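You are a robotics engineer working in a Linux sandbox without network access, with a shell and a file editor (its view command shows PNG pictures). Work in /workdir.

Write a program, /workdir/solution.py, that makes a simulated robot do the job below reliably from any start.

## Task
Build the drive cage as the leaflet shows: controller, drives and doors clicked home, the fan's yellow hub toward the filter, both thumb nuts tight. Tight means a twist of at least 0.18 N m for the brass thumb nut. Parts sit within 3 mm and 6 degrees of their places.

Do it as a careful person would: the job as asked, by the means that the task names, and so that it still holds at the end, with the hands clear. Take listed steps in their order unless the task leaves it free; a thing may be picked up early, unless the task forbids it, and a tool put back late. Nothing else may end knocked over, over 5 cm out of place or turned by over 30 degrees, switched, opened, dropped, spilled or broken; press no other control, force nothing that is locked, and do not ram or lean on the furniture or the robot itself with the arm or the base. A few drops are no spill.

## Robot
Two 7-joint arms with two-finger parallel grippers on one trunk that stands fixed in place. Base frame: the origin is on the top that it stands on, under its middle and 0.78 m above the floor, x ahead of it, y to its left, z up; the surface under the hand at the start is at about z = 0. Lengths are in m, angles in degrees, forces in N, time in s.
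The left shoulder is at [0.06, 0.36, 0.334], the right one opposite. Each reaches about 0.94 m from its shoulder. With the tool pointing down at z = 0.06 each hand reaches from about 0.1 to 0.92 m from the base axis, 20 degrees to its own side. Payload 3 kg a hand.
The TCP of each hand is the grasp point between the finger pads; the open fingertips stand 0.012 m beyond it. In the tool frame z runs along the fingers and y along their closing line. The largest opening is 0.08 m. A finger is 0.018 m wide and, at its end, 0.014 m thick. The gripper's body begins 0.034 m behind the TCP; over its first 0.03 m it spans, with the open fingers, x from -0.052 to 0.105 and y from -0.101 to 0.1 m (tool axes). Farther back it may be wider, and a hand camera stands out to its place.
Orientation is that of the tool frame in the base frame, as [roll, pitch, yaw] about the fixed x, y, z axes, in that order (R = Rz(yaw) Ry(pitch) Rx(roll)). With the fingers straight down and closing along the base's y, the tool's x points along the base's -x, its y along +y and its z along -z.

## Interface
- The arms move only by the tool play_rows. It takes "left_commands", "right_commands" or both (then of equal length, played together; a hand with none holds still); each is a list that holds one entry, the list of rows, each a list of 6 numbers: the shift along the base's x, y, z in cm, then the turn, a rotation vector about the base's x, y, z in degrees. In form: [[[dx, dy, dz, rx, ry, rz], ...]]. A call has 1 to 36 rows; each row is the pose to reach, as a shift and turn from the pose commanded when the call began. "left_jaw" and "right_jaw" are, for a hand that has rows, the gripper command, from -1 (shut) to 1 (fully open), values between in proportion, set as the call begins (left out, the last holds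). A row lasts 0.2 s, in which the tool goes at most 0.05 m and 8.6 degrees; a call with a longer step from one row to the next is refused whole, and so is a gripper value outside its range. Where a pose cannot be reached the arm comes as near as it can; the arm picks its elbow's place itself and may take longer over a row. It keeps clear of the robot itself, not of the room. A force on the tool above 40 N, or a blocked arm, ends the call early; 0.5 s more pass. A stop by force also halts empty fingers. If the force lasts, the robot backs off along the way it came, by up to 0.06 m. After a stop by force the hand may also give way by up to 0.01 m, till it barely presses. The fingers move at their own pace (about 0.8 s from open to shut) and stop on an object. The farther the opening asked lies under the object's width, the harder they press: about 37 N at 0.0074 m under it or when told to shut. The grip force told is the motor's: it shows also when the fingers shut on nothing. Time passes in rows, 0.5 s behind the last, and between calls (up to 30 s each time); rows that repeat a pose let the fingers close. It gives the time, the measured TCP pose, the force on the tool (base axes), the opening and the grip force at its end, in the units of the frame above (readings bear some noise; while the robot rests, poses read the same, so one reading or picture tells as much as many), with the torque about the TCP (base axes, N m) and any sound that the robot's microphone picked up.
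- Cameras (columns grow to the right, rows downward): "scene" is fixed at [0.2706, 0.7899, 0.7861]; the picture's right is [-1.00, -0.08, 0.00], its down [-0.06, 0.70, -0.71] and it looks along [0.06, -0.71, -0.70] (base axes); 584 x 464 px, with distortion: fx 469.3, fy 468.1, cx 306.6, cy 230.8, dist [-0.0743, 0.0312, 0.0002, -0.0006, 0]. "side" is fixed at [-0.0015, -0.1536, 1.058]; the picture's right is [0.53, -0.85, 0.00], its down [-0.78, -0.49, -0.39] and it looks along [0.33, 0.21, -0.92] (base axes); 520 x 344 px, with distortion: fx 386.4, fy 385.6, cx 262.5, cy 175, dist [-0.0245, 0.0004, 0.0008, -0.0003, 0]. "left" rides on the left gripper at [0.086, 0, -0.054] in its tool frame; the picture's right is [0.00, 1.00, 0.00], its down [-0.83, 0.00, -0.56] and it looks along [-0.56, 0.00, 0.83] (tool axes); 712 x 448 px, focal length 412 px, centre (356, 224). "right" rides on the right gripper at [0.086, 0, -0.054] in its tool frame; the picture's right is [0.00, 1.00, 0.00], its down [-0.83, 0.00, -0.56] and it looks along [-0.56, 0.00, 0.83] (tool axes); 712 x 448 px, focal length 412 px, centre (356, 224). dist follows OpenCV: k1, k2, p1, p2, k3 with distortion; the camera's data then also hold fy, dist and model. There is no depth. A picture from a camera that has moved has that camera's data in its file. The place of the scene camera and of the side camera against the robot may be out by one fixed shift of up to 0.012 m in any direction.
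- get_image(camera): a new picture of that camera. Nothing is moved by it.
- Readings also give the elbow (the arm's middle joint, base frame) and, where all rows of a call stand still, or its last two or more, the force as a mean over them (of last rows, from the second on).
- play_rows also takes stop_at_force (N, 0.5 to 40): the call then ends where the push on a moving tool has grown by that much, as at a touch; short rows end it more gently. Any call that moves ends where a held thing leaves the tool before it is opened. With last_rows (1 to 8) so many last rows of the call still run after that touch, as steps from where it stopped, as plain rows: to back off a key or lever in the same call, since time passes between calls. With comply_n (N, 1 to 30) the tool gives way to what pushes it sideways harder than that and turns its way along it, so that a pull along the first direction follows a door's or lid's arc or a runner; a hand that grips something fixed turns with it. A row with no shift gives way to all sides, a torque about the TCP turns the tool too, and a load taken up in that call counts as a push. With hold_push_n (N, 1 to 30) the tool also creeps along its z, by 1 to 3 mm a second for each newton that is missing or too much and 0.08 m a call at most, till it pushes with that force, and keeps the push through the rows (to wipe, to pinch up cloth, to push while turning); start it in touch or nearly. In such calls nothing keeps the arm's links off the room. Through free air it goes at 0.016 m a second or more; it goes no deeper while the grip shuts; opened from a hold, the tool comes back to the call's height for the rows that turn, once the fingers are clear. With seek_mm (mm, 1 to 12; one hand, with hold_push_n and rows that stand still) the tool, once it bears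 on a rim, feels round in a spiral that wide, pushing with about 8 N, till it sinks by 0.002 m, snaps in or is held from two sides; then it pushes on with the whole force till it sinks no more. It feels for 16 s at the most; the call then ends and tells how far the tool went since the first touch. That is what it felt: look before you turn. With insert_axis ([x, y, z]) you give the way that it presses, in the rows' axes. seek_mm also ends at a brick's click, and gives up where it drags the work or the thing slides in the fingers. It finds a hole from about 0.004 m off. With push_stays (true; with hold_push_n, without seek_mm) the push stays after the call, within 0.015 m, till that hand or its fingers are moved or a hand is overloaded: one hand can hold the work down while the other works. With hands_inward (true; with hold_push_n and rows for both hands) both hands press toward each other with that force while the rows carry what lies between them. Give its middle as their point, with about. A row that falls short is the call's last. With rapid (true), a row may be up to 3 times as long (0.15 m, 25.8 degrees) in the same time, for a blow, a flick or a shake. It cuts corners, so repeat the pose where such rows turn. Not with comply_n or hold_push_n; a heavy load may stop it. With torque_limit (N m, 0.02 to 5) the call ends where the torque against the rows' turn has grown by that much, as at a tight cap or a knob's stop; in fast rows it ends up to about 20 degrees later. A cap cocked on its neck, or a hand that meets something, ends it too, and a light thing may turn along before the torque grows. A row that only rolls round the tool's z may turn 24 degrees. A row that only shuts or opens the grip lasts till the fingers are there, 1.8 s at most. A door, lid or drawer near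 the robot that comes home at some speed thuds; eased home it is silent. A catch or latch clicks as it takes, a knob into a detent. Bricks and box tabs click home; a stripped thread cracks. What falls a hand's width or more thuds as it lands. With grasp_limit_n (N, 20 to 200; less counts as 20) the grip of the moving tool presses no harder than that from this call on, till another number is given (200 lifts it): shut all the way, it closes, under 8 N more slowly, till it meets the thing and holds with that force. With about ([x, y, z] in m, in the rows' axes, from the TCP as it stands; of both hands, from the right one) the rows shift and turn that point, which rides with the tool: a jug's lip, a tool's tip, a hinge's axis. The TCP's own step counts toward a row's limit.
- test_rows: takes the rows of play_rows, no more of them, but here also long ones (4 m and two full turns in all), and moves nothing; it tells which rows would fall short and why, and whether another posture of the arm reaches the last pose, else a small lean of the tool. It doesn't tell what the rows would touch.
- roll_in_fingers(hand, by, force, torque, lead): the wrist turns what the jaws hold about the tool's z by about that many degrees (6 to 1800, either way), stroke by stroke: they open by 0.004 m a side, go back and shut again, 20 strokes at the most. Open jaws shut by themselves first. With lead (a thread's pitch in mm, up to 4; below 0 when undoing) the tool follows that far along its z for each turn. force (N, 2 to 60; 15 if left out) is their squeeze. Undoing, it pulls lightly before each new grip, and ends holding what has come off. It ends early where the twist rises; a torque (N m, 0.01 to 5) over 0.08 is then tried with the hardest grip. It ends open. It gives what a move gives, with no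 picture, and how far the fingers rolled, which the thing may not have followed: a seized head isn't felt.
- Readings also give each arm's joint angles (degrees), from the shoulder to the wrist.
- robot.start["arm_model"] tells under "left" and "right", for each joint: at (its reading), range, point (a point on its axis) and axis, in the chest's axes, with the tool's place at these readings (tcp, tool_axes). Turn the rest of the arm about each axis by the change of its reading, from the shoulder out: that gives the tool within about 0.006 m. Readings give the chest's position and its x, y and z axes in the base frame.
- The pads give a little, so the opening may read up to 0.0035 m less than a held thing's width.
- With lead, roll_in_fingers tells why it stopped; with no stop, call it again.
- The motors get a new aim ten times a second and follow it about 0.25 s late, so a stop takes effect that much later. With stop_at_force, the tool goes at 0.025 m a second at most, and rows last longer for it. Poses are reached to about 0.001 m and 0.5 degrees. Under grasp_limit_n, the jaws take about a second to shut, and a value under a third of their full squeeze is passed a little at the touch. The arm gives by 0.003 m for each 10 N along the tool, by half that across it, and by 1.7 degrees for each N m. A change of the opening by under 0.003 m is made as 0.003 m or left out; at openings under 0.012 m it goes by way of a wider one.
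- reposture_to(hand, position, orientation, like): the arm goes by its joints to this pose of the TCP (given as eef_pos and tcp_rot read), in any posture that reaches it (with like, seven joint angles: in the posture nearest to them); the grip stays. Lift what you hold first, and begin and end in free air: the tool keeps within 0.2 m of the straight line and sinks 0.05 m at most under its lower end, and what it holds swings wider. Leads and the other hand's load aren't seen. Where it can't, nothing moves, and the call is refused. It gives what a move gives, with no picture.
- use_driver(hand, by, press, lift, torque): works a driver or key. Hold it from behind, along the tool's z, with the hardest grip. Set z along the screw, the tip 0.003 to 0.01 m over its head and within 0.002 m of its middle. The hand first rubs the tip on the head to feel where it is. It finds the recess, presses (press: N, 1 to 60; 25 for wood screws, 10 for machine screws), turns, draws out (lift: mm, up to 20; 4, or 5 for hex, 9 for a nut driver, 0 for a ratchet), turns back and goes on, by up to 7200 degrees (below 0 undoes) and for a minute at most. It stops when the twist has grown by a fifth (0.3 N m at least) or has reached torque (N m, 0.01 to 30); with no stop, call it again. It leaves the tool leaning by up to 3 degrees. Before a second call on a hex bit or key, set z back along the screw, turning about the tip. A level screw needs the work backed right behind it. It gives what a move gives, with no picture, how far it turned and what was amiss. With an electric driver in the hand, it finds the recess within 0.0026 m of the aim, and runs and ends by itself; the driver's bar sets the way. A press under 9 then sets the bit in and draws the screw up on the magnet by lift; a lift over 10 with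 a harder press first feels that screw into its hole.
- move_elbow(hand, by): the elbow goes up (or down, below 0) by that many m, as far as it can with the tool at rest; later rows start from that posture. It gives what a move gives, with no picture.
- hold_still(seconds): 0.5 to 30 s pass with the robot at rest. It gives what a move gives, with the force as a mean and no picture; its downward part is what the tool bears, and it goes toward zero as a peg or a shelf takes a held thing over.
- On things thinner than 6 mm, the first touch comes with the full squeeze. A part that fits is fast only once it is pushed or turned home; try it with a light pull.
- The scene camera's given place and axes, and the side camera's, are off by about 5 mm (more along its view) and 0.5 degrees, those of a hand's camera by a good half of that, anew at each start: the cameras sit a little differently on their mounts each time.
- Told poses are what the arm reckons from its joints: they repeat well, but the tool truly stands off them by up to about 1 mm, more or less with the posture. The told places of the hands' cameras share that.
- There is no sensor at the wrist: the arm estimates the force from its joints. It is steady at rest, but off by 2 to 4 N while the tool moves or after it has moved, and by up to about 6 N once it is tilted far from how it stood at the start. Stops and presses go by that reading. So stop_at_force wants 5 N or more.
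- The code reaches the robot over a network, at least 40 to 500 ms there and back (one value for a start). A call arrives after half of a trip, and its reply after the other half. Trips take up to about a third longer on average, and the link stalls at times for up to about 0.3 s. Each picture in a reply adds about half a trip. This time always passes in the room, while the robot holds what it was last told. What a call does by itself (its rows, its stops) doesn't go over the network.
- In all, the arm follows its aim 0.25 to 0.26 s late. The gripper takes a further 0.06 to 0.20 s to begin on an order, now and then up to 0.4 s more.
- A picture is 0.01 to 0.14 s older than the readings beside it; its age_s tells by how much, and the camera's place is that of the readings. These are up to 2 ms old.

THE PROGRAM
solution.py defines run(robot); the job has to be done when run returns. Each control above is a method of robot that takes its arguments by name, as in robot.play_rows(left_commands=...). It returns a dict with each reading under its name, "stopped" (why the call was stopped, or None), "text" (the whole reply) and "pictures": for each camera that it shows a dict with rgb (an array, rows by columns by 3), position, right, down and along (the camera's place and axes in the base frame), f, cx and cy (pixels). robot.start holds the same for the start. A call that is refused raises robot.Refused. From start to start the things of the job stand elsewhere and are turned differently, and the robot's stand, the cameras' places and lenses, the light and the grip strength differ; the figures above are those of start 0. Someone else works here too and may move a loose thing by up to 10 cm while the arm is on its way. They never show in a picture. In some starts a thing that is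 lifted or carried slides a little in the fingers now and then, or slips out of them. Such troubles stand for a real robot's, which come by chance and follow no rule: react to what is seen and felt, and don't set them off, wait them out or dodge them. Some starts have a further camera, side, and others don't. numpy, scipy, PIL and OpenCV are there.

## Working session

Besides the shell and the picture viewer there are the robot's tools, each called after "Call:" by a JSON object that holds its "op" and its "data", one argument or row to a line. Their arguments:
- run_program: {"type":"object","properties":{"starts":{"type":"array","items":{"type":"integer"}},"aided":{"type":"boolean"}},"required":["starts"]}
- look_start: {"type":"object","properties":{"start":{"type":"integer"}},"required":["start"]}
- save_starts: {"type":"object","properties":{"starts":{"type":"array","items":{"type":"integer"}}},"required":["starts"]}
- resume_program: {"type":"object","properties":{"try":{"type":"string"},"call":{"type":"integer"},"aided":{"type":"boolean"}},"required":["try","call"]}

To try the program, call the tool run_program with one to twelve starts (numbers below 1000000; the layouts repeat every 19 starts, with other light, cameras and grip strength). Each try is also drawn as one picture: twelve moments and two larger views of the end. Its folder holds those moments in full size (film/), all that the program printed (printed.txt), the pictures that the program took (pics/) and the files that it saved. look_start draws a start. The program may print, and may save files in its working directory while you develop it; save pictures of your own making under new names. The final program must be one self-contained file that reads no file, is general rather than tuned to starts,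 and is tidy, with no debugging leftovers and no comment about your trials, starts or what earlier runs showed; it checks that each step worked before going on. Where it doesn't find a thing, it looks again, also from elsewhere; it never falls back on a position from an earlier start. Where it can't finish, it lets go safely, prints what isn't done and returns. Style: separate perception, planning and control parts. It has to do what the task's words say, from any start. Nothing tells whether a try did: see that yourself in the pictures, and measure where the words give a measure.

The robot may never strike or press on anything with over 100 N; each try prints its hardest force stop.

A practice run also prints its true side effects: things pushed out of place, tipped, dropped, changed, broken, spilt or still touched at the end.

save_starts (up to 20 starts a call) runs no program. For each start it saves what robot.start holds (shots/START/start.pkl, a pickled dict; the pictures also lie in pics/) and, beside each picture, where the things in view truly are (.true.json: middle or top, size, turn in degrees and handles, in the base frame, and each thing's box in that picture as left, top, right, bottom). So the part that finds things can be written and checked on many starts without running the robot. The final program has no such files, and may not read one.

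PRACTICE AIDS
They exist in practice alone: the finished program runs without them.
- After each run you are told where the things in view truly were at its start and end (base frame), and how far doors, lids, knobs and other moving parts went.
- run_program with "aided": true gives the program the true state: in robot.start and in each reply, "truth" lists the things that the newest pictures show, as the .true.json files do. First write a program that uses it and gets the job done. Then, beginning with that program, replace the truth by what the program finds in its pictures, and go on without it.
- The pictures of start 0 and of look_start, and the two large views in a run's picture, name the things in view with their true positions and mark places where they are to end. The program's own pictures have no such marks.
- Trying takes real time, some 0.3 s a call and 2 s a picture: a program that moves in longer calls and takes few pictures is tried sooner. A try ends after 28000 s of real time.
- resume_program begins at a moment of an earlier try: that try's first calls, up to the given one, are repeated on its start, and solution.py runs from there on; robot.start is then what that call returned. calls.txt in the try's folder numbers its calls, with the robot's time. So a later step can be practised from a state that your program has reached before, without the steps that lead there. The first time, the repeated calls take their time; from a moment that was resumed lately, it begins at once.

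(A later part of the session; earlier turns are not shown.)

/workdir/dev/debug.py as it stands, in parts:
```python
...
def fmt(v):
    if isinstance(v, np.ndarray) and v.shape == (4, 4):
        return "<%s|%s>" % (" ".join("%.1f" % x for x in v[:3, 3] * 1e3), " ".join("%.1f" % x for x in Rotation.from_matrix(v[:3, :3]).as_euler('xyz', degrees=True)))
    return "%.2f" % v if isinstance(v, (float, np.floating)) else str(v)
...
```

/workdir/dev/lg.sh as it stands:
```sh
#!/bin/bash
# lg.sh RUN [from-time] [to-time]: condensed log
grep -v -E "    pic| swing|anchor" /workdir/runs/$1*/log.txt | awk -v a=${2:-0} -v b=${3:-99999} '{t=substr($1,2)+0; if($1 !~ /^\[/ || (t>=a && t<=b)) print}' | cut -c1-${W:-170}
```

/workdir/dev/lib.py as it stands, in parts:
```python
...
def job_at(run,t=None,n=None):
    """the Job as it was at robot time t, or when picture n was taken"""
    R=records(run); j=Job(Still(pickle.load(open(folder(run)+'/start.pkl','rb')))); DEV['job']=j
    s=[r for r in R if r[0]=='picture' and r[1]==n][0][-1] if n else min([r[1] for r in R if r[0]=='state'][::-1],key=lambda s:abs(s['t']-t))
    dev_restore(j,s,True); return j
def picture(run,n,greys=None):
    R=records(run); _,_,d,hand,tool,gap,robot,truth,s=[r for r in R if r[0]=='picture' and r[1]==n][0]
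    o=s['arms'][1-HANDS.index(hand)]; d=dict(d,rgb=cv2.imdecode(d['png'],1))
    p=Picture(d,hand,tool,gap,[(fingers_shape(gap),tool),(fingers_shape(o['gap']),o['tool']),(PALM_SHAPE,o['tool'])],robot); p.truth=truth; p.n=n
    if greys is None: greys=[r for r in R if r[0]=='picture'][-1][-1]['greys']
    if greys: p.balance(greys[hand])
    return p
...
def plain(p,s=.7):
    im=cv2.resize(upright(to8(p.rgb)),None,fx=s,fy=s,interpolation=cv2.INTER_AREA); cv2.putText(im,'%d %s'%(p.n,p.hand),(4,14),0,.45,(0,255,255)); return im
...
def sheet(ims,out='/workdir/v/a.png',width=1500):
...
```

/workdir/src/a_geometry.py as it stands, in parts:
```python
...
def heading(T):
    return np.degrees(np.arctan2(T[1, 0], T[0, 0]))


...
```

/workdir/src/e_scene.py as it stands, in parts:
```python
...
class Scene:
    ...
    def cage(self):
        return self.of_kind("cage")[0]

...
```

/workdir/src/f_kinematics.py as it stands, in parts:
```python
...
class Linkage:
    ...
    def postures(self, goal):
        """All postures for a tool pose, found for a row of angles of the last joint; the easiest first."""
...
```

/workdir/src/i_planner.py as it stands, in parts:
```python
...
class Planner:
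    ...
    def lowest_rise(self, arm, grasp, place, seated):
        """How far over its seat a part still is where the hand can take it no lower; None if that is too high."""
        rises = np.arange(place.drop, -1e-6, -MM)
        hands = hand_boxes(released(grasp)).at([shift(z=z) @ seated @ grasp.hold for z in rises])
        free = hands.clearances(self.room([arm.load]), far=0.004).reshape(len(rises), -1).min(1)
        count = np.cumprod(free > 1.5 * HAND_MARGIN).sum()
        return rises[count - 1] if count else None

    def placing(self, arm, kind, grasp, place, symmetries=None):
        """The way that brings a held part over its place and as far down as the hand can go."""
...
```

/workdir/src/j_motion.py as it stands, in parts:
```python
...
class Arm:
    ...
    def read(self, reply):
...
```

```bash
cd /workdir && cat dev/lib.py && grep -n "pic" runs/021_start0/log.txt | sed -n '1,6p;60,64p' && W=200 dev/lg.sh 020 825 870
```

```text
import glob, pickle, json, sys, os, time, tempfile
for _f in sorted(glob.glob('/workdir/src/*.py')): exec(compile(open(_f).read(), _f, 'exec'), globals())
_cwd=os.getcwd(); os.chdir(tempfile.mkdtemp()); exec(compile(open('/workdir/dev/debug.py').read(),'debug','exec'),globals()); os.chdir(_cwd)
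DEV['log']=sys.stdout
def log_before(): pass
class Still:
    class Refused(Exception): pass
    def __init__(s,start): s.start=start
def folder(run): return sorted(glob.glob('/workdir/runs/%s*'%run))[0]
_R={}
def records(run):
    if run not in _R: _R[run]=dev_records(folder(run))
    return _R[run]
def job_at(run,t=None,n=None):
    """the Job as it was at robot time t, or when picture n was taken"""
    R=records(run); j=Job(Still(pickle.load(open(folder(run)+'/start.pkl','rb')))); DEV['job']=j
    s=[r for r in R if r[0]=='picture' and r[1]==n][0][-1] if n else min([r[1] for r in R if r[0]=='state'][::-1],key=lambda s:abs(s['t']-t))
    dev_restore(j,s,True); return j
def picture(run,n,greys=None):
    R=records(run); _,_,d,hand,tool,gap,robot,truth,s=[r for r in R if r[0]=='picture' and r[1]==n][0]
    o=s['arms'][1-HANDS.index(hand)]; d=dict(d,rgb=cv2.imdecode(d['png'],1))
    p=Picture(d,hand,tool,gap,[(fingers_shape(gap),tool),(fingers_shape(o['gap']),o['tool']),(PALM_SHAPE,o['tool'])],robot); p.truth=truth; p.n=n
    if greys is None: greys=[r for r in R if r[0]=='picture'][-1][-1]['greys']
    if greys: p.balance(greys[hand])
    return p
def upright(im): return cv2.rotate(im,cv2.ROTATE_180)
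def to8(rgb,gamma=1.4): return np.ascontiguousarray((255*np.clip(rgb/255,0,1)**(1/gamma)).astype(np.uint8)[...,::-1])
def plain(p,s=.7):
    im=cv2.resize(upright(to8(p.rgb)),None,fx=s,fy=s,interpolation=cv2.INTER_AREA); cv2.putText(im,'%d %s'%(p.n,p.hand),(4,14),0,.45,(0,255,255)); return im
def show(outlines,poses,s=2,crop=True,pad=20):
    o=outlines[0]; im=cv2.resize(to8(o.sight.picture.rgb,1.5),None,fx=s,fy=s,interpolation=cv2.INTER_CUBIC); al=[]
    for o,T in zip(outlines,poses):
        px=o.pixels(T); m=o.matched(T); al.append(px)
        for u,g in zip((px+.5)*s-.5,m): cv2.circle(im,tuple(np.round(u*8).astype(int)),8,(0,255,255) if g else (255,0,255),-1,cv2.LINE_AA,3)
    al=np.vstack(al)
    if crop and len(al):
        lo=np.maximum((al.min(0)-pad)*s,0).astype(int); hi=((al.max(0)+pad)*s).astype(int); im=im[lo[1]:hi[1],lo[0]:hi[0]]
    return upright(im)
def crop(p,sight,point,half=60,s=3):
    u=p.project(carry(inverse(sight.camera),point)); x,y=np.clip(u,half,p.size-half).astype(int)
    im=upright(cv2.resize(to8(p.rgb[y-half:y+half,x-half:x+half],1.5),None,fx=s,fy=s,interpolation=cv2.INTER_CUBIC)); cv2.putText(im,'%d %s'%(p.n,p.hand),(4,14),0,.45,(0,255,255)); return im
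def sheet(ims,out='/workdir/v/a.png',width=1500):
    rows=[];cur=[];w=0
    for i in ims:
        if w+i.shape[1]>width and cur: rows.append(cur);cur=[];w=0
        cur.append(i[:,:width]);w+=i.shape[1]
    rows.append(cur); R=[]; width=max(sum(i.shape[1] for i in r) for r in rows)
    for r in rows:
        H=max(i.shape[0] for i in r); x=np.hstack([cv2.copyMakeBorder(i,0,H-i.shape[0],0,0,0) for i in r]); R.append(cv2.copyMakeBorder(x,0,0,0,width-x.shape[1],0))
    if os.path.exists(out): os.remove(out)
    cv2.imwrite(out,np.vstack(R))
def draw_boxes(im,B,proj,col=(0,255,255)):
    sg=np.array(list(itertools.product((-1,1),repeat=3)))
    for c,A,h in zip(B.centres,B.axes,B.halves):
        X=c+(sg*h)@A.T
        for i in range(8):
            for j in range(i):
                if np.abs(sg[i]-sg[j]).sum()==2:
                    u,ok=proj(X[i]+np.linspace(0,1,8)[:,None]*(X[j]-X[i])); u=u[ok]
                    if len(u)>1: cv2.polylines(im,[np.round(u).astype(np.int32)],False,col,1,cv2.LINE_AA)
def ortho_sheet(sc,things,res=.0025):
    x,y=np.meshgrid(np.arange(.9,-.08,-res),np.arange(.8,-.7,-res),indexing='ij'); X=np.stack([x,y,0*x],-1); im=np.zeros(x.shape+(3,),np.uint8); best=np.full(x.shape,9.)
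    for s in sc:
        p=s.sight.picture; l=carry(s.to_camera,X); px=p.project(l); at,seen=s.read(X); ok=p.shows(px)&(s.reach[at]>0); d=np.linalg.norm(X[...,:2]-s.sight.camera[:2,3],axis=-1); m=ok&(d<best); best[m]=d[m]
        im[m]=np.clip(p.rgb[at][m]*1.3,0,255)[:,::-1]
    for t in things:
        c=carry(t.pose,t.shape.corners); u=np.c_[(.8-c[:,1])/res,(.9-c[:,0])/res].astype(np.int32); cv2.polylines(im,[cv2.convexHull(u)],True,(255,0,255),1); cv2.putText(im,'%s%.2f'%(t.kind[:2],t.merit),tuple(int(w) for w in u.min(0)),0,.38,(0,255,255))
    return im
3:[865 99] pick door left <479.8 217.6 9.7|178.8 -64.8 -112.3> hold <14.5 0.2 -11.6|-64.8 -0.2 90.5> 0.03
5:[870 101]     pic 1 left
9:[874 103]     pic 2 left
10:[877 105]     pic 3 left
12:[880 107]     pic 4 left
14:[883 109]     pic 5 left
137:[1082 219]     pic 59 left
139:[1085 221]     pic 60 right
141:[1088 222]     pic 61 right
145:[1096 225]     pic 62 left
148:[1102 228]     pic 63 left
[826 200]    ! reposture_to  {'stops so far': '1, the hardest at 40 N'} [1.9 0.6 0.7] [0.2 1.2 2. ]
[828 200]    ! reposture_to  {'stops so far': '1, the hardest at 40 N'} [ 1.2  0.5 -2.5] [0.1 1.1 2.1]
[828 200] track door 0.89 161 <-0.0 -0.9 0.4|-1.3 -0.1 0.2>
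[828 200]       truth door err [-0.   0.1 -0. ] yaw -59.0 tilt 90
[835 202]    ! play_rows  {'stops so far': '1, the hardest at 40 N'} [ 1.9  1.8 -0.5] [0.2 1.2 2. ]
[835 202] track door 0.87 312 <0.0 0.3 0.0|-0.0 -0.1 0.1>
[835 202]       truth door err [-0.3 -0.1 -0. ] yaw -59.0 tilt 90
[837 202]    ! play_rows  {'stops so far': '1, the hardest at 40 N'} [ 1.9  1.3 -0.8] [0.2 1.1 1.9]
[839 203]    ! play_rows  {'stops so far': '1, the hardest at 40 N'} [ 0.7 -0.5 -0.7] [0.3 1.3 1.9]
[840 203]    ! play_rows  {'stops so far': '1, the hardest at 40 N'} [0.6 0.7 0. ] [0.1 1.1 2.1]
[840 203]  grip 31.20 32.00 [0.6 0.7 0. ]
[842 204]    ! play_rows  {'stops so far': '1, the hardest at 40 N'} [ 1.3  1.9 -2. ] [0.  1.1 2. ]
[844 204]    ! play_rows  {'stops so far': '1, the hardest at 40 N'} [ 0.7  0.6 -2.5] [0.2 1.2 2.1]
[844 205]  held 0.98 66 <0.2 0.6 -1.2|0.3 1.0 -0.2>
[844 205]       truth door err [-0.9  0.4  0.2] yaw -49.0 tilt 90
[844 205] set down <480.0 250.0 13.9|0.0 -35.0 90.0>
[847 206]    ! reposture_to  {'stops so far': '1, the hardest at 40 N'} [ 1.5  2.1 -1.4] [0.5 1.1 1.8]
[851 207]    ! reposture_to stopped (left hand): the held thing left the tool; the commanded pose is now the measured one {'heard': 'thud', 'stops so far': '1, the hardest at 40 N', 'stopped (left han
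[853 207]    ! play_rows  {'stops so far': '1, the hardest at 40 N'} [-0.3 -0.5 -2.3] [0.5 0.4 2.1]
[854 208]    ! play_rows  {'stops so far': '1, the hardest at 40 N'} [-0.2 -0.5 -2.2] [0.6 0.3 2.1]
[854 208] === fill door 22.00
[857 208]    ! reposture_to  {'stops so far': '1, the hardest at 40 N'} [ 2.2 -0.2 -2. ] [ 0.3 -0.1  2. ]
[859 210]    ! play_rows  {'stops so far': '1, the hardest at 40 N'} [1.4 0.1 0.7] [0.3 0.2 2.2]
[862 211]    ! reposture_to  {'stops so far': '1, the hardest at 40 N'} [ 0.9  0.4 -1.4] [0.3 0.  2.2]
[862 211] track door 0.87 271 <1.6 0.2 -0.5|0.0 0.1 0.1>
[864 212]    ! play_rows  {'stops so far': '1, the hardest at 40 N'} [ 0.3  1.1 -1.3] [0.2 0.1 2.2]
[865 212]    ! play_rows  {'stops so far': '1, the hardest at 40 N'} [ 0.3  1.1 -1.2] [0.2 0.2 2.1]
[865 212] === fill door 22.00
[867 213]    ! play_rows  {'stops so far': '1, the hardest at 40 N'} [ 0.4  1.1 -1.1] [0.1 0.2 2.2]
[868 213]    ! play_rows  {'stops so far': '1, the hardest at 40 N'} [ 0.3  1.1 -1.2] [0.3 0.  2.2]
[868 213] === fill door 22.00
[870 214]    ! play_rows  {'stops so far': '1, the hardest at 40 N'} [ 0.3  1.1 -1.1] [0.3 0.2 2.2]
```

```bash
cd /workdir && cat > /tmp/a.py <<'E'
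exec(open('/workdir/dev/lib.py').read())
ims=[]
for n in (1,2,4,30,59,80):
    p=picture('021',n); ims.append(plain(p,.66)); print(n,p.gap,[(t['centre'],t['tilt']) for t in p.truth if t['name']=='bay door'])
sheet(ims)
E
OMP_NUM_THREADS=1 python3 /tmp/a.py
```

```text
1 0.0312 [([0.499, 0.233, 0.193], 80), ([0.341, 0.156, 0.137], 0), ([0.34, 0.18, 0.136], 0)]
2 0.0312 [([0.499, 0.235, 0.296], 51), ([0.341, 0.156, 0.137], 0), ([0.34, 0.132, 0.136], 0), ([0.34, 0.18, 0.136], 0)]
4 0.0312 [([0.64, 0.214, 0.296], 51), ([0.341, 0.156, 0.137], 0), ([0.34, 0.18, 0.136], 0)]
30 0.039 [([0.063, 0.476, 0.394], 46), ([0.341, 0.156, 0.137], 0), ([0.34, 0.18, 0.136], 0)]
59 0.0312 [([0.602, 0.485, 0.294], 43), ([0.341, 0.156, 0.137], 0), ([0.34, 0.18, 0.136], 0)]
80 0.0312 [([-0.044, 0.482, 0.373], 61), ([0.341, 0.156, 0.137], 0), ([0.34, 0.18, 0.136], 0)]
```

View /workdir/v/a.png

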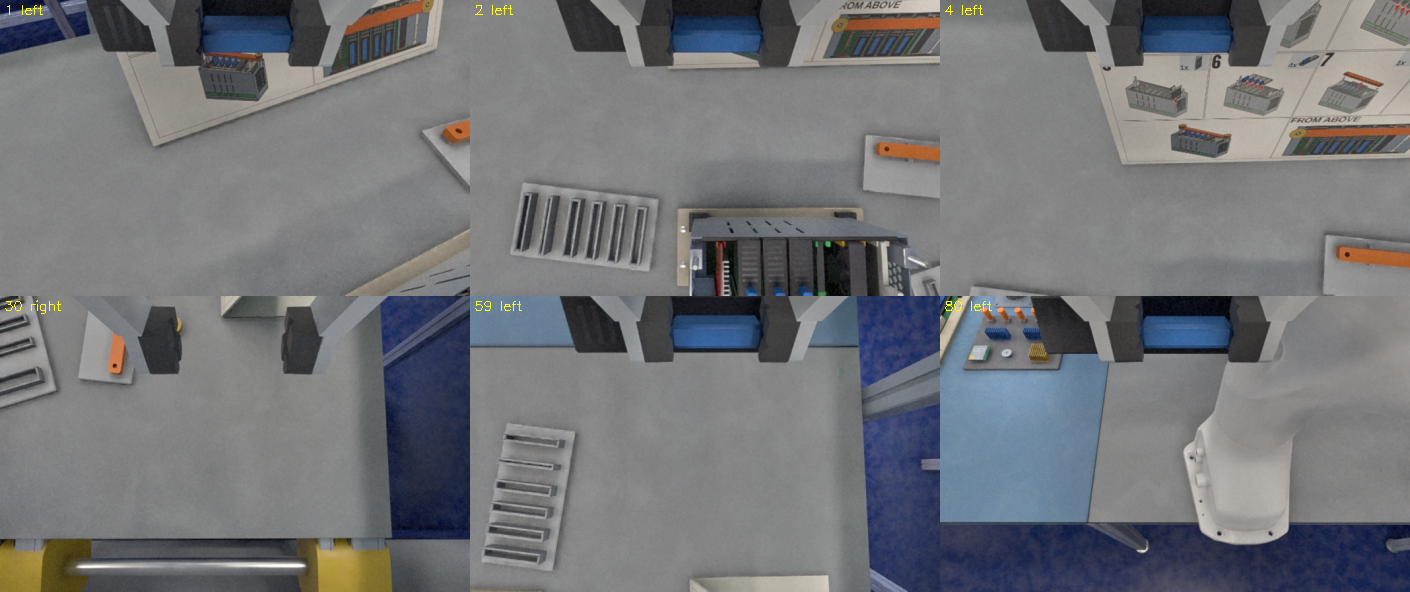

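```bash
cd /workdir && cat dev/build.py && cat src/c_edges.py src/f_kinematics.py src/g_clearance.py
```

```text
import glob,sys,re
# usage: build.py [final] [extra files appended]
s=''.join(open(f).read() for f in sorted(glob.glob('/workdir/src/*.py')))
if 'final' in sys.argv: s=''.join(l for l in s.splitlines(True) if not l.rstrip().endswith('#D'))
else: s+=''.join('\n\n'+open(f).read() for f in ['/workdir/dev/debug.py']+sys.argv[1:])
compile(s,'solution.py','exec'); open('/workdir/solution.py','w').write(s); print(len(s.splitlines()),'lines')


# ======================================================================================
# Perception
# ======================================================================================

def table_colour(rgb):
    """The raw colour of the grey that fills most of a picture."""
    pixels = np.asarray(rgb, float)[::4, ::4].reshape(-1, 3)
    level = pixels.mean(1)
    neutral = pixels[(np.ptp(pixels, axis=1) < 0.3 * level) & (level > 0.6 * np.median(level))]
    return np.median(neutral if len(neutral) > 200 else pixels, axis=0)


class Picture:
    """A hand camera's picture, with the pose and opening of the hand that took it. `hands` are the bodies
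    (shape, pose) of both hands at that time, and `robot` the corners of all boxes of the robot that hide the view."""

    def __init__(self, data, hand, tool, gap, hands=(), robot=()):
        self.hand, self.tool, self.gap, self.hands, self.robot = hand, tool, gap, list(hands), list(robot)
        self.focal, self.centre = data["f"], np.array([data["cx"], data["cy"]]) - 0.5
        self.rgb = cv2.GaussianBlur(np.asarray(data["rgb"], np.float32), (0, 0), 0.6)
        self.size = np.array(self.rgb.shape[1::-1])

    def balance(self, grey):
        """Makes `grey`, the table's colour in this camera, show as TABLE_GREY, and evens out the arms' shadows."""
        rgb = self.rgb * np.float32(TABLE_GREY / grey)
        small = cv2.resize(rgb, None, fx=1 / 8, fy=1 / 8, interpolation=cv2.INTER_AREA)
        level = small.mean(2)
        plain = ((np.ptp(small, axis=2) < 0.12 * level) & (level > 55) & (level < 165)).astype(np.float32)
        light, share = (cv2.GaussianBlur(w, (0, 0), 5) + 0.05 for w in (plain * level / TABLE_GREY, plain))
        self.rgb = rgb / cv2.resize(light / share, rgb.shape[1::-1])[..., None]

    def project(self, points):
        """Pixels of points in the camera's frame."""
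        return self.focal * points[..., :2] / np.maximum(points[..., 2:], 1e-4) + self.centre

    def rays(self, pixels):
        flat = (np.asarray(pixels, float) - self.centre) / self.focal
        return unit(np.concatenate([flat, np.ones(flat.shape[:-1] + (1,))], -1))

    def shows(self, pixels, border=0):
        return np.all((pixels >= border) & (pixels <= self.size - 1 - border), axis=-1)


class Sight:
    """A picture with its camera's pose, the way up and the other bodies (shape, pose), all in one frame."""

    def __init__(self, picture, camera, others=(), up=(0.0, 0.0, 1.0)):
        self.picture, self.camera, self.others, self.up = picture, camera, list(others), np.array(up)

    def render(self, bodies, pixels):
        """Distance, body, solid and expected colour at each pixel; what hits no body shows the table."""
        rays = self.picture.rays(pixels) @ self.camera[:3, :3].T
        depth, body, solid = np.full(len(rays), np.inf), np.full(len(rays), -1), np.full(len(rays), -1)
        colour = np.full((len(rays), 3), TABLE_GREY)
        for index, (shape, pose) in enumerate(bodies):
            origin, local = carry(inverse(pose), self.camera[:3, 3]), rays @ pose[:3, :3]
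            to_centre = shape.centre - origin
            near = np.flatnonzero(to_centre @ to_centre - np.maximum(local @ to_centre, 0) ** 2 <= shape.radius ** 2)
            if not len(near):
                continue
            distance, which, normal = shape.cast(origin, local[near])
            hit = distance < depth[near]
            upward = normal[hit] @ (self.up @ pose[:3, :3])
            palette = np.array([COLOURS[s.colour] for s in shape.solids], float)
            colour[near[hit]] = palette[which[hit]] * (0.5 + 0.5 * np.clip(upward, -0.2, 1))[:, None]
            depth[near[hit]], body[near[hit]], solid[near[hit]] = distance[hit], index, which[hit]
        return depth, body, solid, colour


class Outline:
    """The edges of a shape that should show in a sight, each with the step in colour to look for."""

    LEAST_STEP = 26.0

    def __init__(self, shape, pose, sight):
        self.sight = sight
        picture, to_camera = sight.picture, inverse(sight.camera) @ pose
        eye = inverse(to_camera)[:3, 3]
        view = unit(shape.points - eye)
        facing_a, facing_b = (np.sum(side * view, 1) < 0 for side in (shape.side_a, shape.side_b))
        outward = unit(np.cross(shape.tangents, view))
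        outward *= np.sign(np.sum(outward * (shape.side_a + shape.side_b), 1))[:, None]
        rounding = shape.bevels[:, None] * (outward - shape.side_a - shape.side_b)
        contour = facing_a != facing_b
        points = shape.points + np.where(contour[:, None], rounding, 0)
        local = carry(to_camera, points)
        ids = np.flatnonzero((contour | (facing_a & facing_b & (shape.bevels < 0.4 * MM))) & (local[:, 2] > 0.02)
                             & (np.abs(np.sum(view * shape.tangents, 1)) < 0.97)
                             & picture.shows(picture.project(local), 4))
        sharp = carry(to_camera, shape.points[ids])
        pixels = picture.project(sharp)
        along = unit(picture.project(sharp + 1e-4 * shape.tangents[ids] @ to_camera[:3, :3].T) - pixels)
        across = along[:, ::-1] * [1, -1]
        depth, body, solid, colour = (
            a.reshape((4, len(ids)) + a.shape[1:]) for a in sight.render(
                [(shape, pose)] + sight.others, np.vstack([pixels + k * across for k in (-1.6, -0.05, 0.05, 1.6)])))
        distance = np.linalg.norm(sharp, axis=1)
        own = (body == 0) & (solid == shape.owners[ids]) & (np.abs(depth - distance) < 2 * MM)
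        hidden = ((body != 0) & (depth < distance - 2 * MM)).any(0)
        step = colour[3] - colour[0]
        strength = np.linalg.norm(step, axis=1)
        keep = (own[1] | own[2]) & ~hidden & (strength > self.LEAST_STEP) & (
            np.sum((colour[2] - colour[1]) * step, 1) > 0.5 * strength ** 2)
        self.ids, self.points, self.across = ids[keep], points[ids[keep]], across[keep]
        self.direction, self.strength = unit(step[keep]).astype(np.float32), strength[keep]
        self.colours = np.array([s.colour for s in shape.solids])[shape.owners[self.ids]]
        edges = shape.owners[self.ids] * 10000 + shape.faces[self.ids] @ [100, 1]
        _, edge, counts = np.unique(edges, return_inverse=True, return_counts=True)
        self.share = 1 / np.maximum(1, counts[edge] / 4)  # points of one edge share its errors
        self.found = self.weight = None

    def pixels(self, pose):
        return self.sight.picture.project(carry(inverse(self.sight.camera) @ pose, self.points))

    def search(self, pose, radius):
        """Finds each edge point in the picture, within `radius` pixels across the edge."""
        pixels = self.pixels(pose)
        self.found, self.weight = pixels, np.zeros(len(pixels))
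        if not len(pixels):
            return
        offsets = np.arange(-radius - 1.5, radius + 1.51, 0.5)
        line = pixels[:, None] + offsets[:, None] * self.across[:, None]
        profile = 0
        for k in (-1.5, 0, 1.5):
            at = (line + k * self.across[:, None, ::-1] * [1, -1]).astype(np.float32)
            profile = profile + cv2.remap(self.sight.picture.rgb, at[..., 0], at[..., 1], cv2.INTER_CUBIC,
                                          borderMode=cv2.BORDER_REPLICATE) / 3
        level = np.einsum("nsc,nc->ns", profile, self.direction)
        slope = level[:, 4:] - level[:, :-4]
        left, middle, right = slope[:, :-2], slope[:, 1:-1], slope[:, 2:]
        places = offsets[3:-3]
        merit = np.minimum(middle / self.strength[:, None], 0.6) * np.exp(-0.5 * (places / radius) ** 2)
        merit[(middle < left) | (middle <= right) | (middle < 7)] = 0
        rows, best = np.arange(len(pixels)), merit.argmax(1)
        a, b, c = left[rows, best], middle[rows, best], right[rows, best]
        offset = places[best] + 0.25 * np.clip((c - a) / np.maximum(2 * b - a - c, 1e-6), -1, 1)
        self.found = pixels + offset[:, None] * self.across
        self.weight = np.where(merit[rows, best] > 0, np.clip(b / 30, 0, 1) ** 2, 0)

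    def misses(self, pose):
        return np.sum((self.found - self.pixels(pose)) * self.across, 1)

    def equations(self, pose, scale):
        """Misses in pixels, their robust weights, the points, and how a shift of a point changes its miss."""
        world, camera = carry(pose, self.points), self.sight.camera
        local = carry(inverse(camera), world)
        depth = np.maximum(local[:, 2:], 1e-3)
        pull = np.c_[self.across, -np.sum(self.across * local[:, :2], 1) / depth[:, 0]] * self.sight.picture.focal / depth
        miss = self.misses(pose)
        weight = self.weight * self.share / (1 + (miss / scale) ** 2) ** 2 / max(0.5, scale / 2) ** 2
        return miss, weight, world, pull @ camera[:3, :3].T

    def matched(self, pose, within=1.2):
        return (self.weight > 0) & (np.abs(self.misses(pose)) < within)


class Fit:
    """A fitted pose, the number of edge points that the pictures bear out, and their share: each colour counts."""

    def __init__(self, pose, outlines):
        self.pose, self.outlines = pose, outlines
        matched = np.concatenate([o.matched(pose) for o in outlines])
        colours = np.concatenate([o.colours for o in outlines])
        weights = np.minimum(1, np.concatenate([o.strength for o in outlines]) / 80) ** 2
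        totals = np.array([(weights * (colours == c)).sum() for c in np.unique(colours)])
        shares = np.array([(weights * matched * (colours == c)).sum() for c in np.unique(colours)]) / totals
        self.count = int(matched.sum())
        self.support = float(np.average(shares, weights=np.sqrt(totals))) if len(totals) else 0.0


def fit_pose(shape, pose, sights, slack, radii=(6, 3, 2), axes=np.eye(3)):
    """Fits a pose to the sights' edges. `slack` is how far it may be off: three shifts in mm and three turns
    in degrees, along `axes`."""
    prior, both = pose, np.kron(np.eye(2), axes)
    stiffness = both @ np.diag(1 / np.r_[np.array(slack[:3]) * MM, np.radians(slack[3:])] ** 2) @ both.T
    outlines = []
    for radius in radii:
        outlines = [Outline(shape, pose, sight) for sight in sights]
        for outline in outlines:
            outline.search(pose, radius)
        for scale in (radius, radius / 2, radius / 2, radius / 2.5):
            information = stiffness.copy()
            drive = stiffness @ np.r_[prior[:3, 3] - pose[:3, 3], rotation_vector(prior[:3, :3] @ pose[:3, :3].T)]
            for outline in outlines:
                miss, weight, world, pull = outline.equations(pose, scale)
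                rows = np.c_[pull, np.cross(world - pose[:3, 3], pull)]
                information += rows.T @ (rows * weight[:, None])
                drive += rows.T @ (miss * weight)
            step = np.linalg.solve(information, drive)
            pose = frame(pose[:3, 3] + step[:3], twist(step)[:3, :3] @ pose[:3, :3])
    return Fit(pose, outlines)


def fit_mount(mount, told, fingers, sights=(), cage=np.eye(4), radii=(5, 3, 2, 2)):
    """Fits where a camera sits on its hand, from a picture of the fingers and from sights of the cage.
    Returns the mount and the cage's pose."""
    stiffness = np.diag(1 / np.r_[[4 * MM] * 3, np.radians([0.4] * 3), [0.1, 0.1, 1.0 * MM],
                                  np.radians([0.15, 0.15, 30])] ** 2)
    level = shift(*cage[:2, 3]) @ turn("z", heading(cage))
    for radius in radii:
        own = Outline(fingers_shape(fingers.gap), np.eye(4), Sight(fingers, mount, up=(0, 0, -1)))
        views = [Outline(CAGE, cage, Sight(s.picture, s.picture.tool @ mount, s.others)) for s in sights]
        for outline in [own] + views:
            outline.search(np.eye(4) if outline is own else cage, radius)
        for scale in (radius, radius / 2, radius / 2, radius / 2.5):
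            information = stiffness.copy()
            drive = stiffness @ np.concatenate([
                np.r_[a[:3, 3] - b[:3, 3], rotation_vector(a[:3, :3] @ b[:3, :3].T)]
                for a, b in ((told, mount), (level, cage))])
            for outline in [own] + views:
                on_cage = outline is not own
                tool = outline.sight.picture.tool if on_cage else np.eye(4)
                outline.sight.camera = tool @ mount
                miss, weight, world, pull = outline.equations(cage if on_cage else np.eye(4), scale)
                lever = np.cross(world - outline.sight.camera[:3, 3], pull)
                rows = np.c_[-pull @ tool[:3, :3], -lever @ tool[:3, :3],
                             on_cage * np.c_[pull, np.cross(world - cage[:3, 3], pull)]]
                weight = weight * (0.03 if on_cage else 1.0)  # the arm's own errors enter the cage's views
                information += rows.T @ (rows * weight[:, None])
                drive += rows.T @ (miss * weight)
            step = np.linalg.solve(information, drive)
            mount, cage = (frame(T[:3, 3] + s[:3], twist(s)[:3, :3] @ T[:3, :3])
                           for T, s in ((mount, step[:6]), (cage, step[6:])))
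    return mount, cage


# ======================================================================================
# Planning
# ======================================================================================

DOWN = frame((0, 0, 0), np.diag([-1.0, 1.0, -1.0]))  # the tool pointing down, its camera toward the robot


class Linkage:
    """The kinematics of one arm. Joint angles are in degrees, and all methods take many postures at once."""

    def __init__(self, model, chest):
        self.zero, self.range = np.array(model["at"], float), np.array(model["range"], float)
        self.points = carry(chest, model["point"])
        self.axes = unit(model["axis"]) @ chest[:3, :3].T
        self.tool = chest @ frame(model["tcp"], Rotation.from_matrix(np.array(model["tool_axes"]).T).as_matrix())
        self.cross = np.cross(np.eye(3)[None], self.axes[:, None])
        self.shoulder = self.points[0]

    def links(self, q):
        """How each link has moved from where it is in the model: rotations and shifts."""
        angles = np.radians(np.atleast_2d(q) - self.zero)[..., None, None]
        turns = np.eye(3) + np.sin(angles) * self.cross + (1 - np.cos(angles)) * (self.cross @ self.cross)
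        shifts = self.points - np.einsum("njab,jb->nja", turns, self.points)
        for j in range(1, 7):
            shifts[:, j] = shifts[:, j - 1] + np.einsum("nab,nb->na", turns[:, j - 1], shifts[:, j])
            turns[:, j] = turns[:, j - 1] @ turns[:, j]
        return turns, shifts

    def state(self, q):
        """Tool poses, and the points and directions of the joints' axes."""
        turns, shifts = self.links(q)
        tools = np.tile(np.eye(4), (len(turns), 1, 1))
        tools[:, :3, :3] = turns[:, 6] @ self.tool[:3, :3]
        tools[:, :3, 3] = turns[:, 6] @ self.tool[:3, 3] + shifts[:, 6]
        return tools, np.einsum("njab,jb->nja", turns, self.points) + shifts, np.einsum("njab,jb->nja", turns, self.axes)

    def follow(self, q, poses):
        """The postures that the arm takes along tool poses, by least change; None where it falls short."""
        path = [np.asarray(q, float)]
        for goal in poses:
            q = path[-1]
            for _ in range(8):
                (tool,), (points,), (axes,) = self.state(q)
                error = np.r_[goal[:3, 3] - tool[:3, 3], cv2.Rodrigues(goal[:3, :3] @ tool[:3, :3].T)[0].ravel()]
                if np.linalg.norm(error) < 5e-4:
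                    break
                jacobian = np.c_[np.cross(axes, tool[:3, 3] - points), axes].T
                q = q + np.degrees(jacobian.T @ np.linalg.solve(jacobian @ jacobian.T + 1e-5 * np.eye(6), error))
            if np.linalg.norm(error) > 2e-3 or self.leeway(q) < 1.5 or np.abs(q - path[-1]).max() > 35:
                return None
            path.append(q)

    def postures(self, goal):
        """All postures for a tool pose, found for a row of angles of the last joint; the easiest first."""
        shoulder, elbow, wrist = self.points[0], self.points[3], self.points[4]
        last = np.radians(np.arange(self.range[6, 0] + 6, self.range[6, 1] - 5, 4.0) - self.zero[6])
        moved = goal @ inverse(self.tool)
        undo = self.spin(6, -last)
        sixth = moved[:3, :3] @ undo
        centre = carry(moved, self.points[6] + undo @ (wrist - self.points[6]))
        upper, fore = (v - self.axes[3] * (v @ self.axes[3]) for v in (shoulder - elbow, wrist - elbow))
        cosine = (upper @ upper + fore @ fore - np.sum((centre - shoulder) ** 2, 1)) / (
            2 * np.linalg.norm(upper) * np.linalg.norm(fore))
        folded = self.angle_about(3, fore, upper)
        bend = folded - np.sign(folded) * np.arccos(np.clip(cosine, -1, 1))
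        seen_from_wrist = np.einsum("nba,nb->na", sixth, shoulder - centre)
        seen_from_forearm = elbow - wrist + self.spin(3, -bend) @ (shoulder - elbow)
        found = []
        for wrist_side, shoulder_side in itertools.product((-1, 1), repeat=2):
            q5, q6, wrist_fits = self.two_turns(4, 5, seen_from_wrist, seen_from_forearm, wrist_side)
            third = sixth @ self.spin(5, -q6) @ self.spin(4, -q5) @ self.spin(3, -bend)
            q1, q2, _ = self.two_turns(0, 1, np.tile(self.axes[2], (len(last), 1)), third @ self.axes[2], shoulder_side)
            rest = self.spin(1, -q2) @ self.spin(0, -q1) @ third
            q3 = self.angle_about(2, self.axes[3], rest @ self.axes[3])
            q = self.zero + np.degrees(np.c_[q1, q2, q3, bend, q5, q6, last])
            q = (q - self.range.mean(1) + 180) % 360 - 180 + self.range.mean(1)
            found.append(q[wrist_fits & (np.abs(cosine) < 1) & (self.leeway(q) > 4)])
        found = np.vstack(found)
        return found[np.argsort(self.strain(found))] if len(found) else found

    def spin(self, joint, angles):
        angles, cross = angles[:, None, None], self.cross[joint]
        return np.eye(3) + np.sin(angles) * cross + (1 - np.cos(angles)) * (cross @ cross)

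    def angle_about(self, joint, a, b):
        axis = self.axes[joint]
        return np.arctan2(np.cross(a, b) @ axis, np.sum(a * b, -1) - (a @ axis) * (b @ axis))

    def two_turns(self, outer, inner, a, b, side):
        """The angles of two joints at right angles that turn the vectors a into b."""
        u, v = self.axes[outer], self.axes[inner]
        rest = np.sum(a * a, 1) - (b @ u) ** 2 - (a @ v) ** 2
        between = np.outer(b @ u, u) + np.outer(a @ v, v) + side * np.outer(np.sqrt(np.abs(rest)), np.cross(u, v))
        return self.angle_about(outer, between, b), self.angle_about(inner, a, between), rest > 0

    def strain(self, q):
        """How awkward postures are: a swung-out elbow, a twisted wrist, joints near their limits."""
        axes = self.state(q)[2]
        near = np.maximum(0, 1 - np.minimum(q - self.range[:, 0], self.range[:, 1] - q) / [30, 30, 30, 12, 30, 25, 30])
        return 1.5 * np.abs(axes[:, 3, 2]) + np.abs(q[:, 2]) / 200 + np.abs(q[:, 4]) / 300 + 2 * np.sum(near ** 2, 1)

    def leeway(self, q):
        """Degrees from the nearest joint limit."""
        return np.minimum(q - self.range[:, 0], self.range[:, 1] - q).min(-1)


PALM = Boxes.spanning((pm(22), pm(103), (-62, -34)), (pm(31), pm(103), (-100, -62)), (pm(30), pm(92), (-152, -100)),
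                      ((-52, -20), pm(19), (-88, -46)), ((71, 113), pm(15), (-88, -45)), ((20, 75), pm(11), (-95, -56)),
                      (pm(45), pm(45), (-160, -98)), margin=3)


def finger_boxes(opening):
    face = opening / MM / 2
    return Boxes.spanning(*[(pm(width), (s * (face + inner), s * (face + outer)), span) for s in (-1, 1)
                            for width, inner, outer, span in ((9.2, 0, 14, (-6.5, 12.2)), (10, 2, 17, (-11, -6.5)),
                                                              (10.5, 2, 21.5, (-17, -11)), (10.5, 2, 26, (-36, -17)))])


def hand_boxes(opening):
    return PALM + finger_boxes(opening)


PALM_SHAPE = Shape([Solid(corners / MM, "finger", plain=True) for corners in PALM.grown(-2).corners()])


class ArmBody:
    """The links of an arm as boxes, each with its margin."""

    def __init__(self, linkage):
        self.linkage = linkage
        points, axes = linkage.points, linkage.axes
        upward = axes[2] * np.sign(axes[2] @ (points[3] - points[0]))
        forward = axes[4] * np.sign(axes[4] @ (points[4] - points[3]))

        along = linkage.tool[:3, 2]
        knuckle = points[6] + along * ((points[4] - points[6]) @ along)

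        def link(index, origin, y, z, *spans):
            pose = frame(origin, np.c_[np.cross(y, z), y, z])
            return index, Boxes.spanning(*spans, margin=8).at(pose)

        self.links = [
            link(0, points[0], axes[1], np.array([0, 0, 1.0]), (pm(56), pm(125), (-130, 56))),
            link(2, points[0], axes[3], upward, (pm(56), pm(56), (135, 330))),
            link(2, points[3], axes[3], upward, (pm(56), pm(112), pm(56))),
            link(4, points[4], axes[5], forward, (pm(54), pm(54), (-410, -170)), (pm(46), (-10, 130), (-200, 48))),
            link(5, points[4], axes[5], along, (pm(46), pm(52), pm(48))),
            link(5, knuckle, axes[5], along, (pm(45), pm(45), (-84, 52)))]
        x, y = points[0, :2] / MM
        self.base = Boxes.spanning(((x - 160, x + 75), (y - 97, y + 97), (0, 65)),
                                   ((x - 130, x + 62), (y - 62, y + 62), (0, 150)),
                                   ((x - 62, x + 62), (y - 62, y + 62), (150, 390)), margin=3)

    def boxes(self, q, which=slice(None)):
        turns, shifts = self.linkage.links(q)
        poses = np.tile(np.eye(4), turns.shape[:2] + (1, 1))
        poses[..., :3, :3], poses[..., :3, 3] = turns, shifts
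        return sum((boxes.at(poses[:, index]) for index, boxes in self.links[which]), NO_BOXES)
```

```bash
cd /workdir && cat > /tmp/a.py <<'E'
exec(open('/workdir/dev/lib.py').read())
j=job_at('021',t=1527.5); arm=j.arms[1]; pl=j.places[-2]; P=j.planner
print(arm.q, fmt(arm.grasp.hold))
for s in pl.symmetries:
    seated=j.scene.cage.pose@pl.pose@s
    w=P.placing(arm,'nut',arm.grasp,pl,[s])
    print(round(heading(s)), P.lowest_rise(arm,arm.grasp,pl,seated), w and (round(w.cost,2), w.postures[0].round()))
E
OMP_NUM_THREADS=1 python3 /tmp/a.py; grep -h " check" runs/01[6-9]*/log.txt runs/020*/log.txt | cut -c1-100 | head -30
```

```text
[61.4 27.5  1.8 99.4 -1.4 53.  33.4] <1.0 -0.4 7.3|179.2 1.1 -179.7>
0 0.0 (np.float64(1.91), array([  29.,   35.,   40.,   98.,  -27.,   58., -191.]))
30 0.0 (np.float64(4.04), array([   7.,   65.,   80.,   95.,  -67.,   80., -203.]))
60 0.0 (np.float64(0.26), array([ 64.,  27.,  -2., 101.,  -1.,  52.,  93.]))
90 None None
120 None None
150 0.0 (np.float64(0.15), array([ 64.,  27.,  -2., 101.,   2.,  51.,   1.]))
180 0.0 (np.float64(0.29), array([ 58.,  27.,   5., 100.,  -1.,  52., -27.]))
-150 0.0 (np.float64(0.32), array([ 63.,  28.,  -1.,  99.,   2.,  53., -59.]))
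-120 0.0 (np.float64(0.48), array([ 59.,  28.,   4.,  99.,  -1.,  54., -87.]))
-90 0.0 (np.float64(0.57), array([  65.,   28.,   -3.,   98.,    2.,   55., -119.]))
-60 0.0 (np.float64(0.62), array([  62.,   28.,    1.,   98.,   -1.,   55., -147.]))
-30 0.0 (np.float64(0.8), array([  59.,   28.,    5.,   99.,   -4.,   55., -175.]))
[195 6]  check 0.89 127 <0.1 -0.3 1.5|-0.4 0.2 0.4>
[245 29]  check 0.95 168 <-0.3 0.1 0.9|0.2 0.0 0.3>
[291 49]  check 0.95 169 <-0.3 0.1 1.0|0.3 0.1 0.3>
[350 76]  check 0.83 111 <0.1 -0.0 1.1|-0.1 -0.1 -0.0>
[403 97]  check 1.00 126 <-0.0 -0.4 0.7|-0.5 -0.0 0.1>
[465 126]  check 0.92 132 <-0.0 -0.2 0.5|0.1 -0.1 -0.2>
[517 151]  check 0.53 48 <0.1 -0.2 0.1|-0.1 0.6 0.7>
[680 223]  check 0.92 205 <-0.1 0.2 -0.0|-0.7 0.4 0.4>
[504 88]  check 0.98 97 <-0.1 -0.6 -0.2|-1.3 0.1 0.2>
[595 123]  check 0.92 215 <-0.2 0.1 -0.1|-0.4 0.7 0.2>
[698 157]  check 0.89 168 <-0.4 0.2 -0.2|-0.5 0.1 -0.4>
[785 187]  check 0.92 230 <-0.1 0.3 -0.2|-0.2 0.1 -0.0>
```

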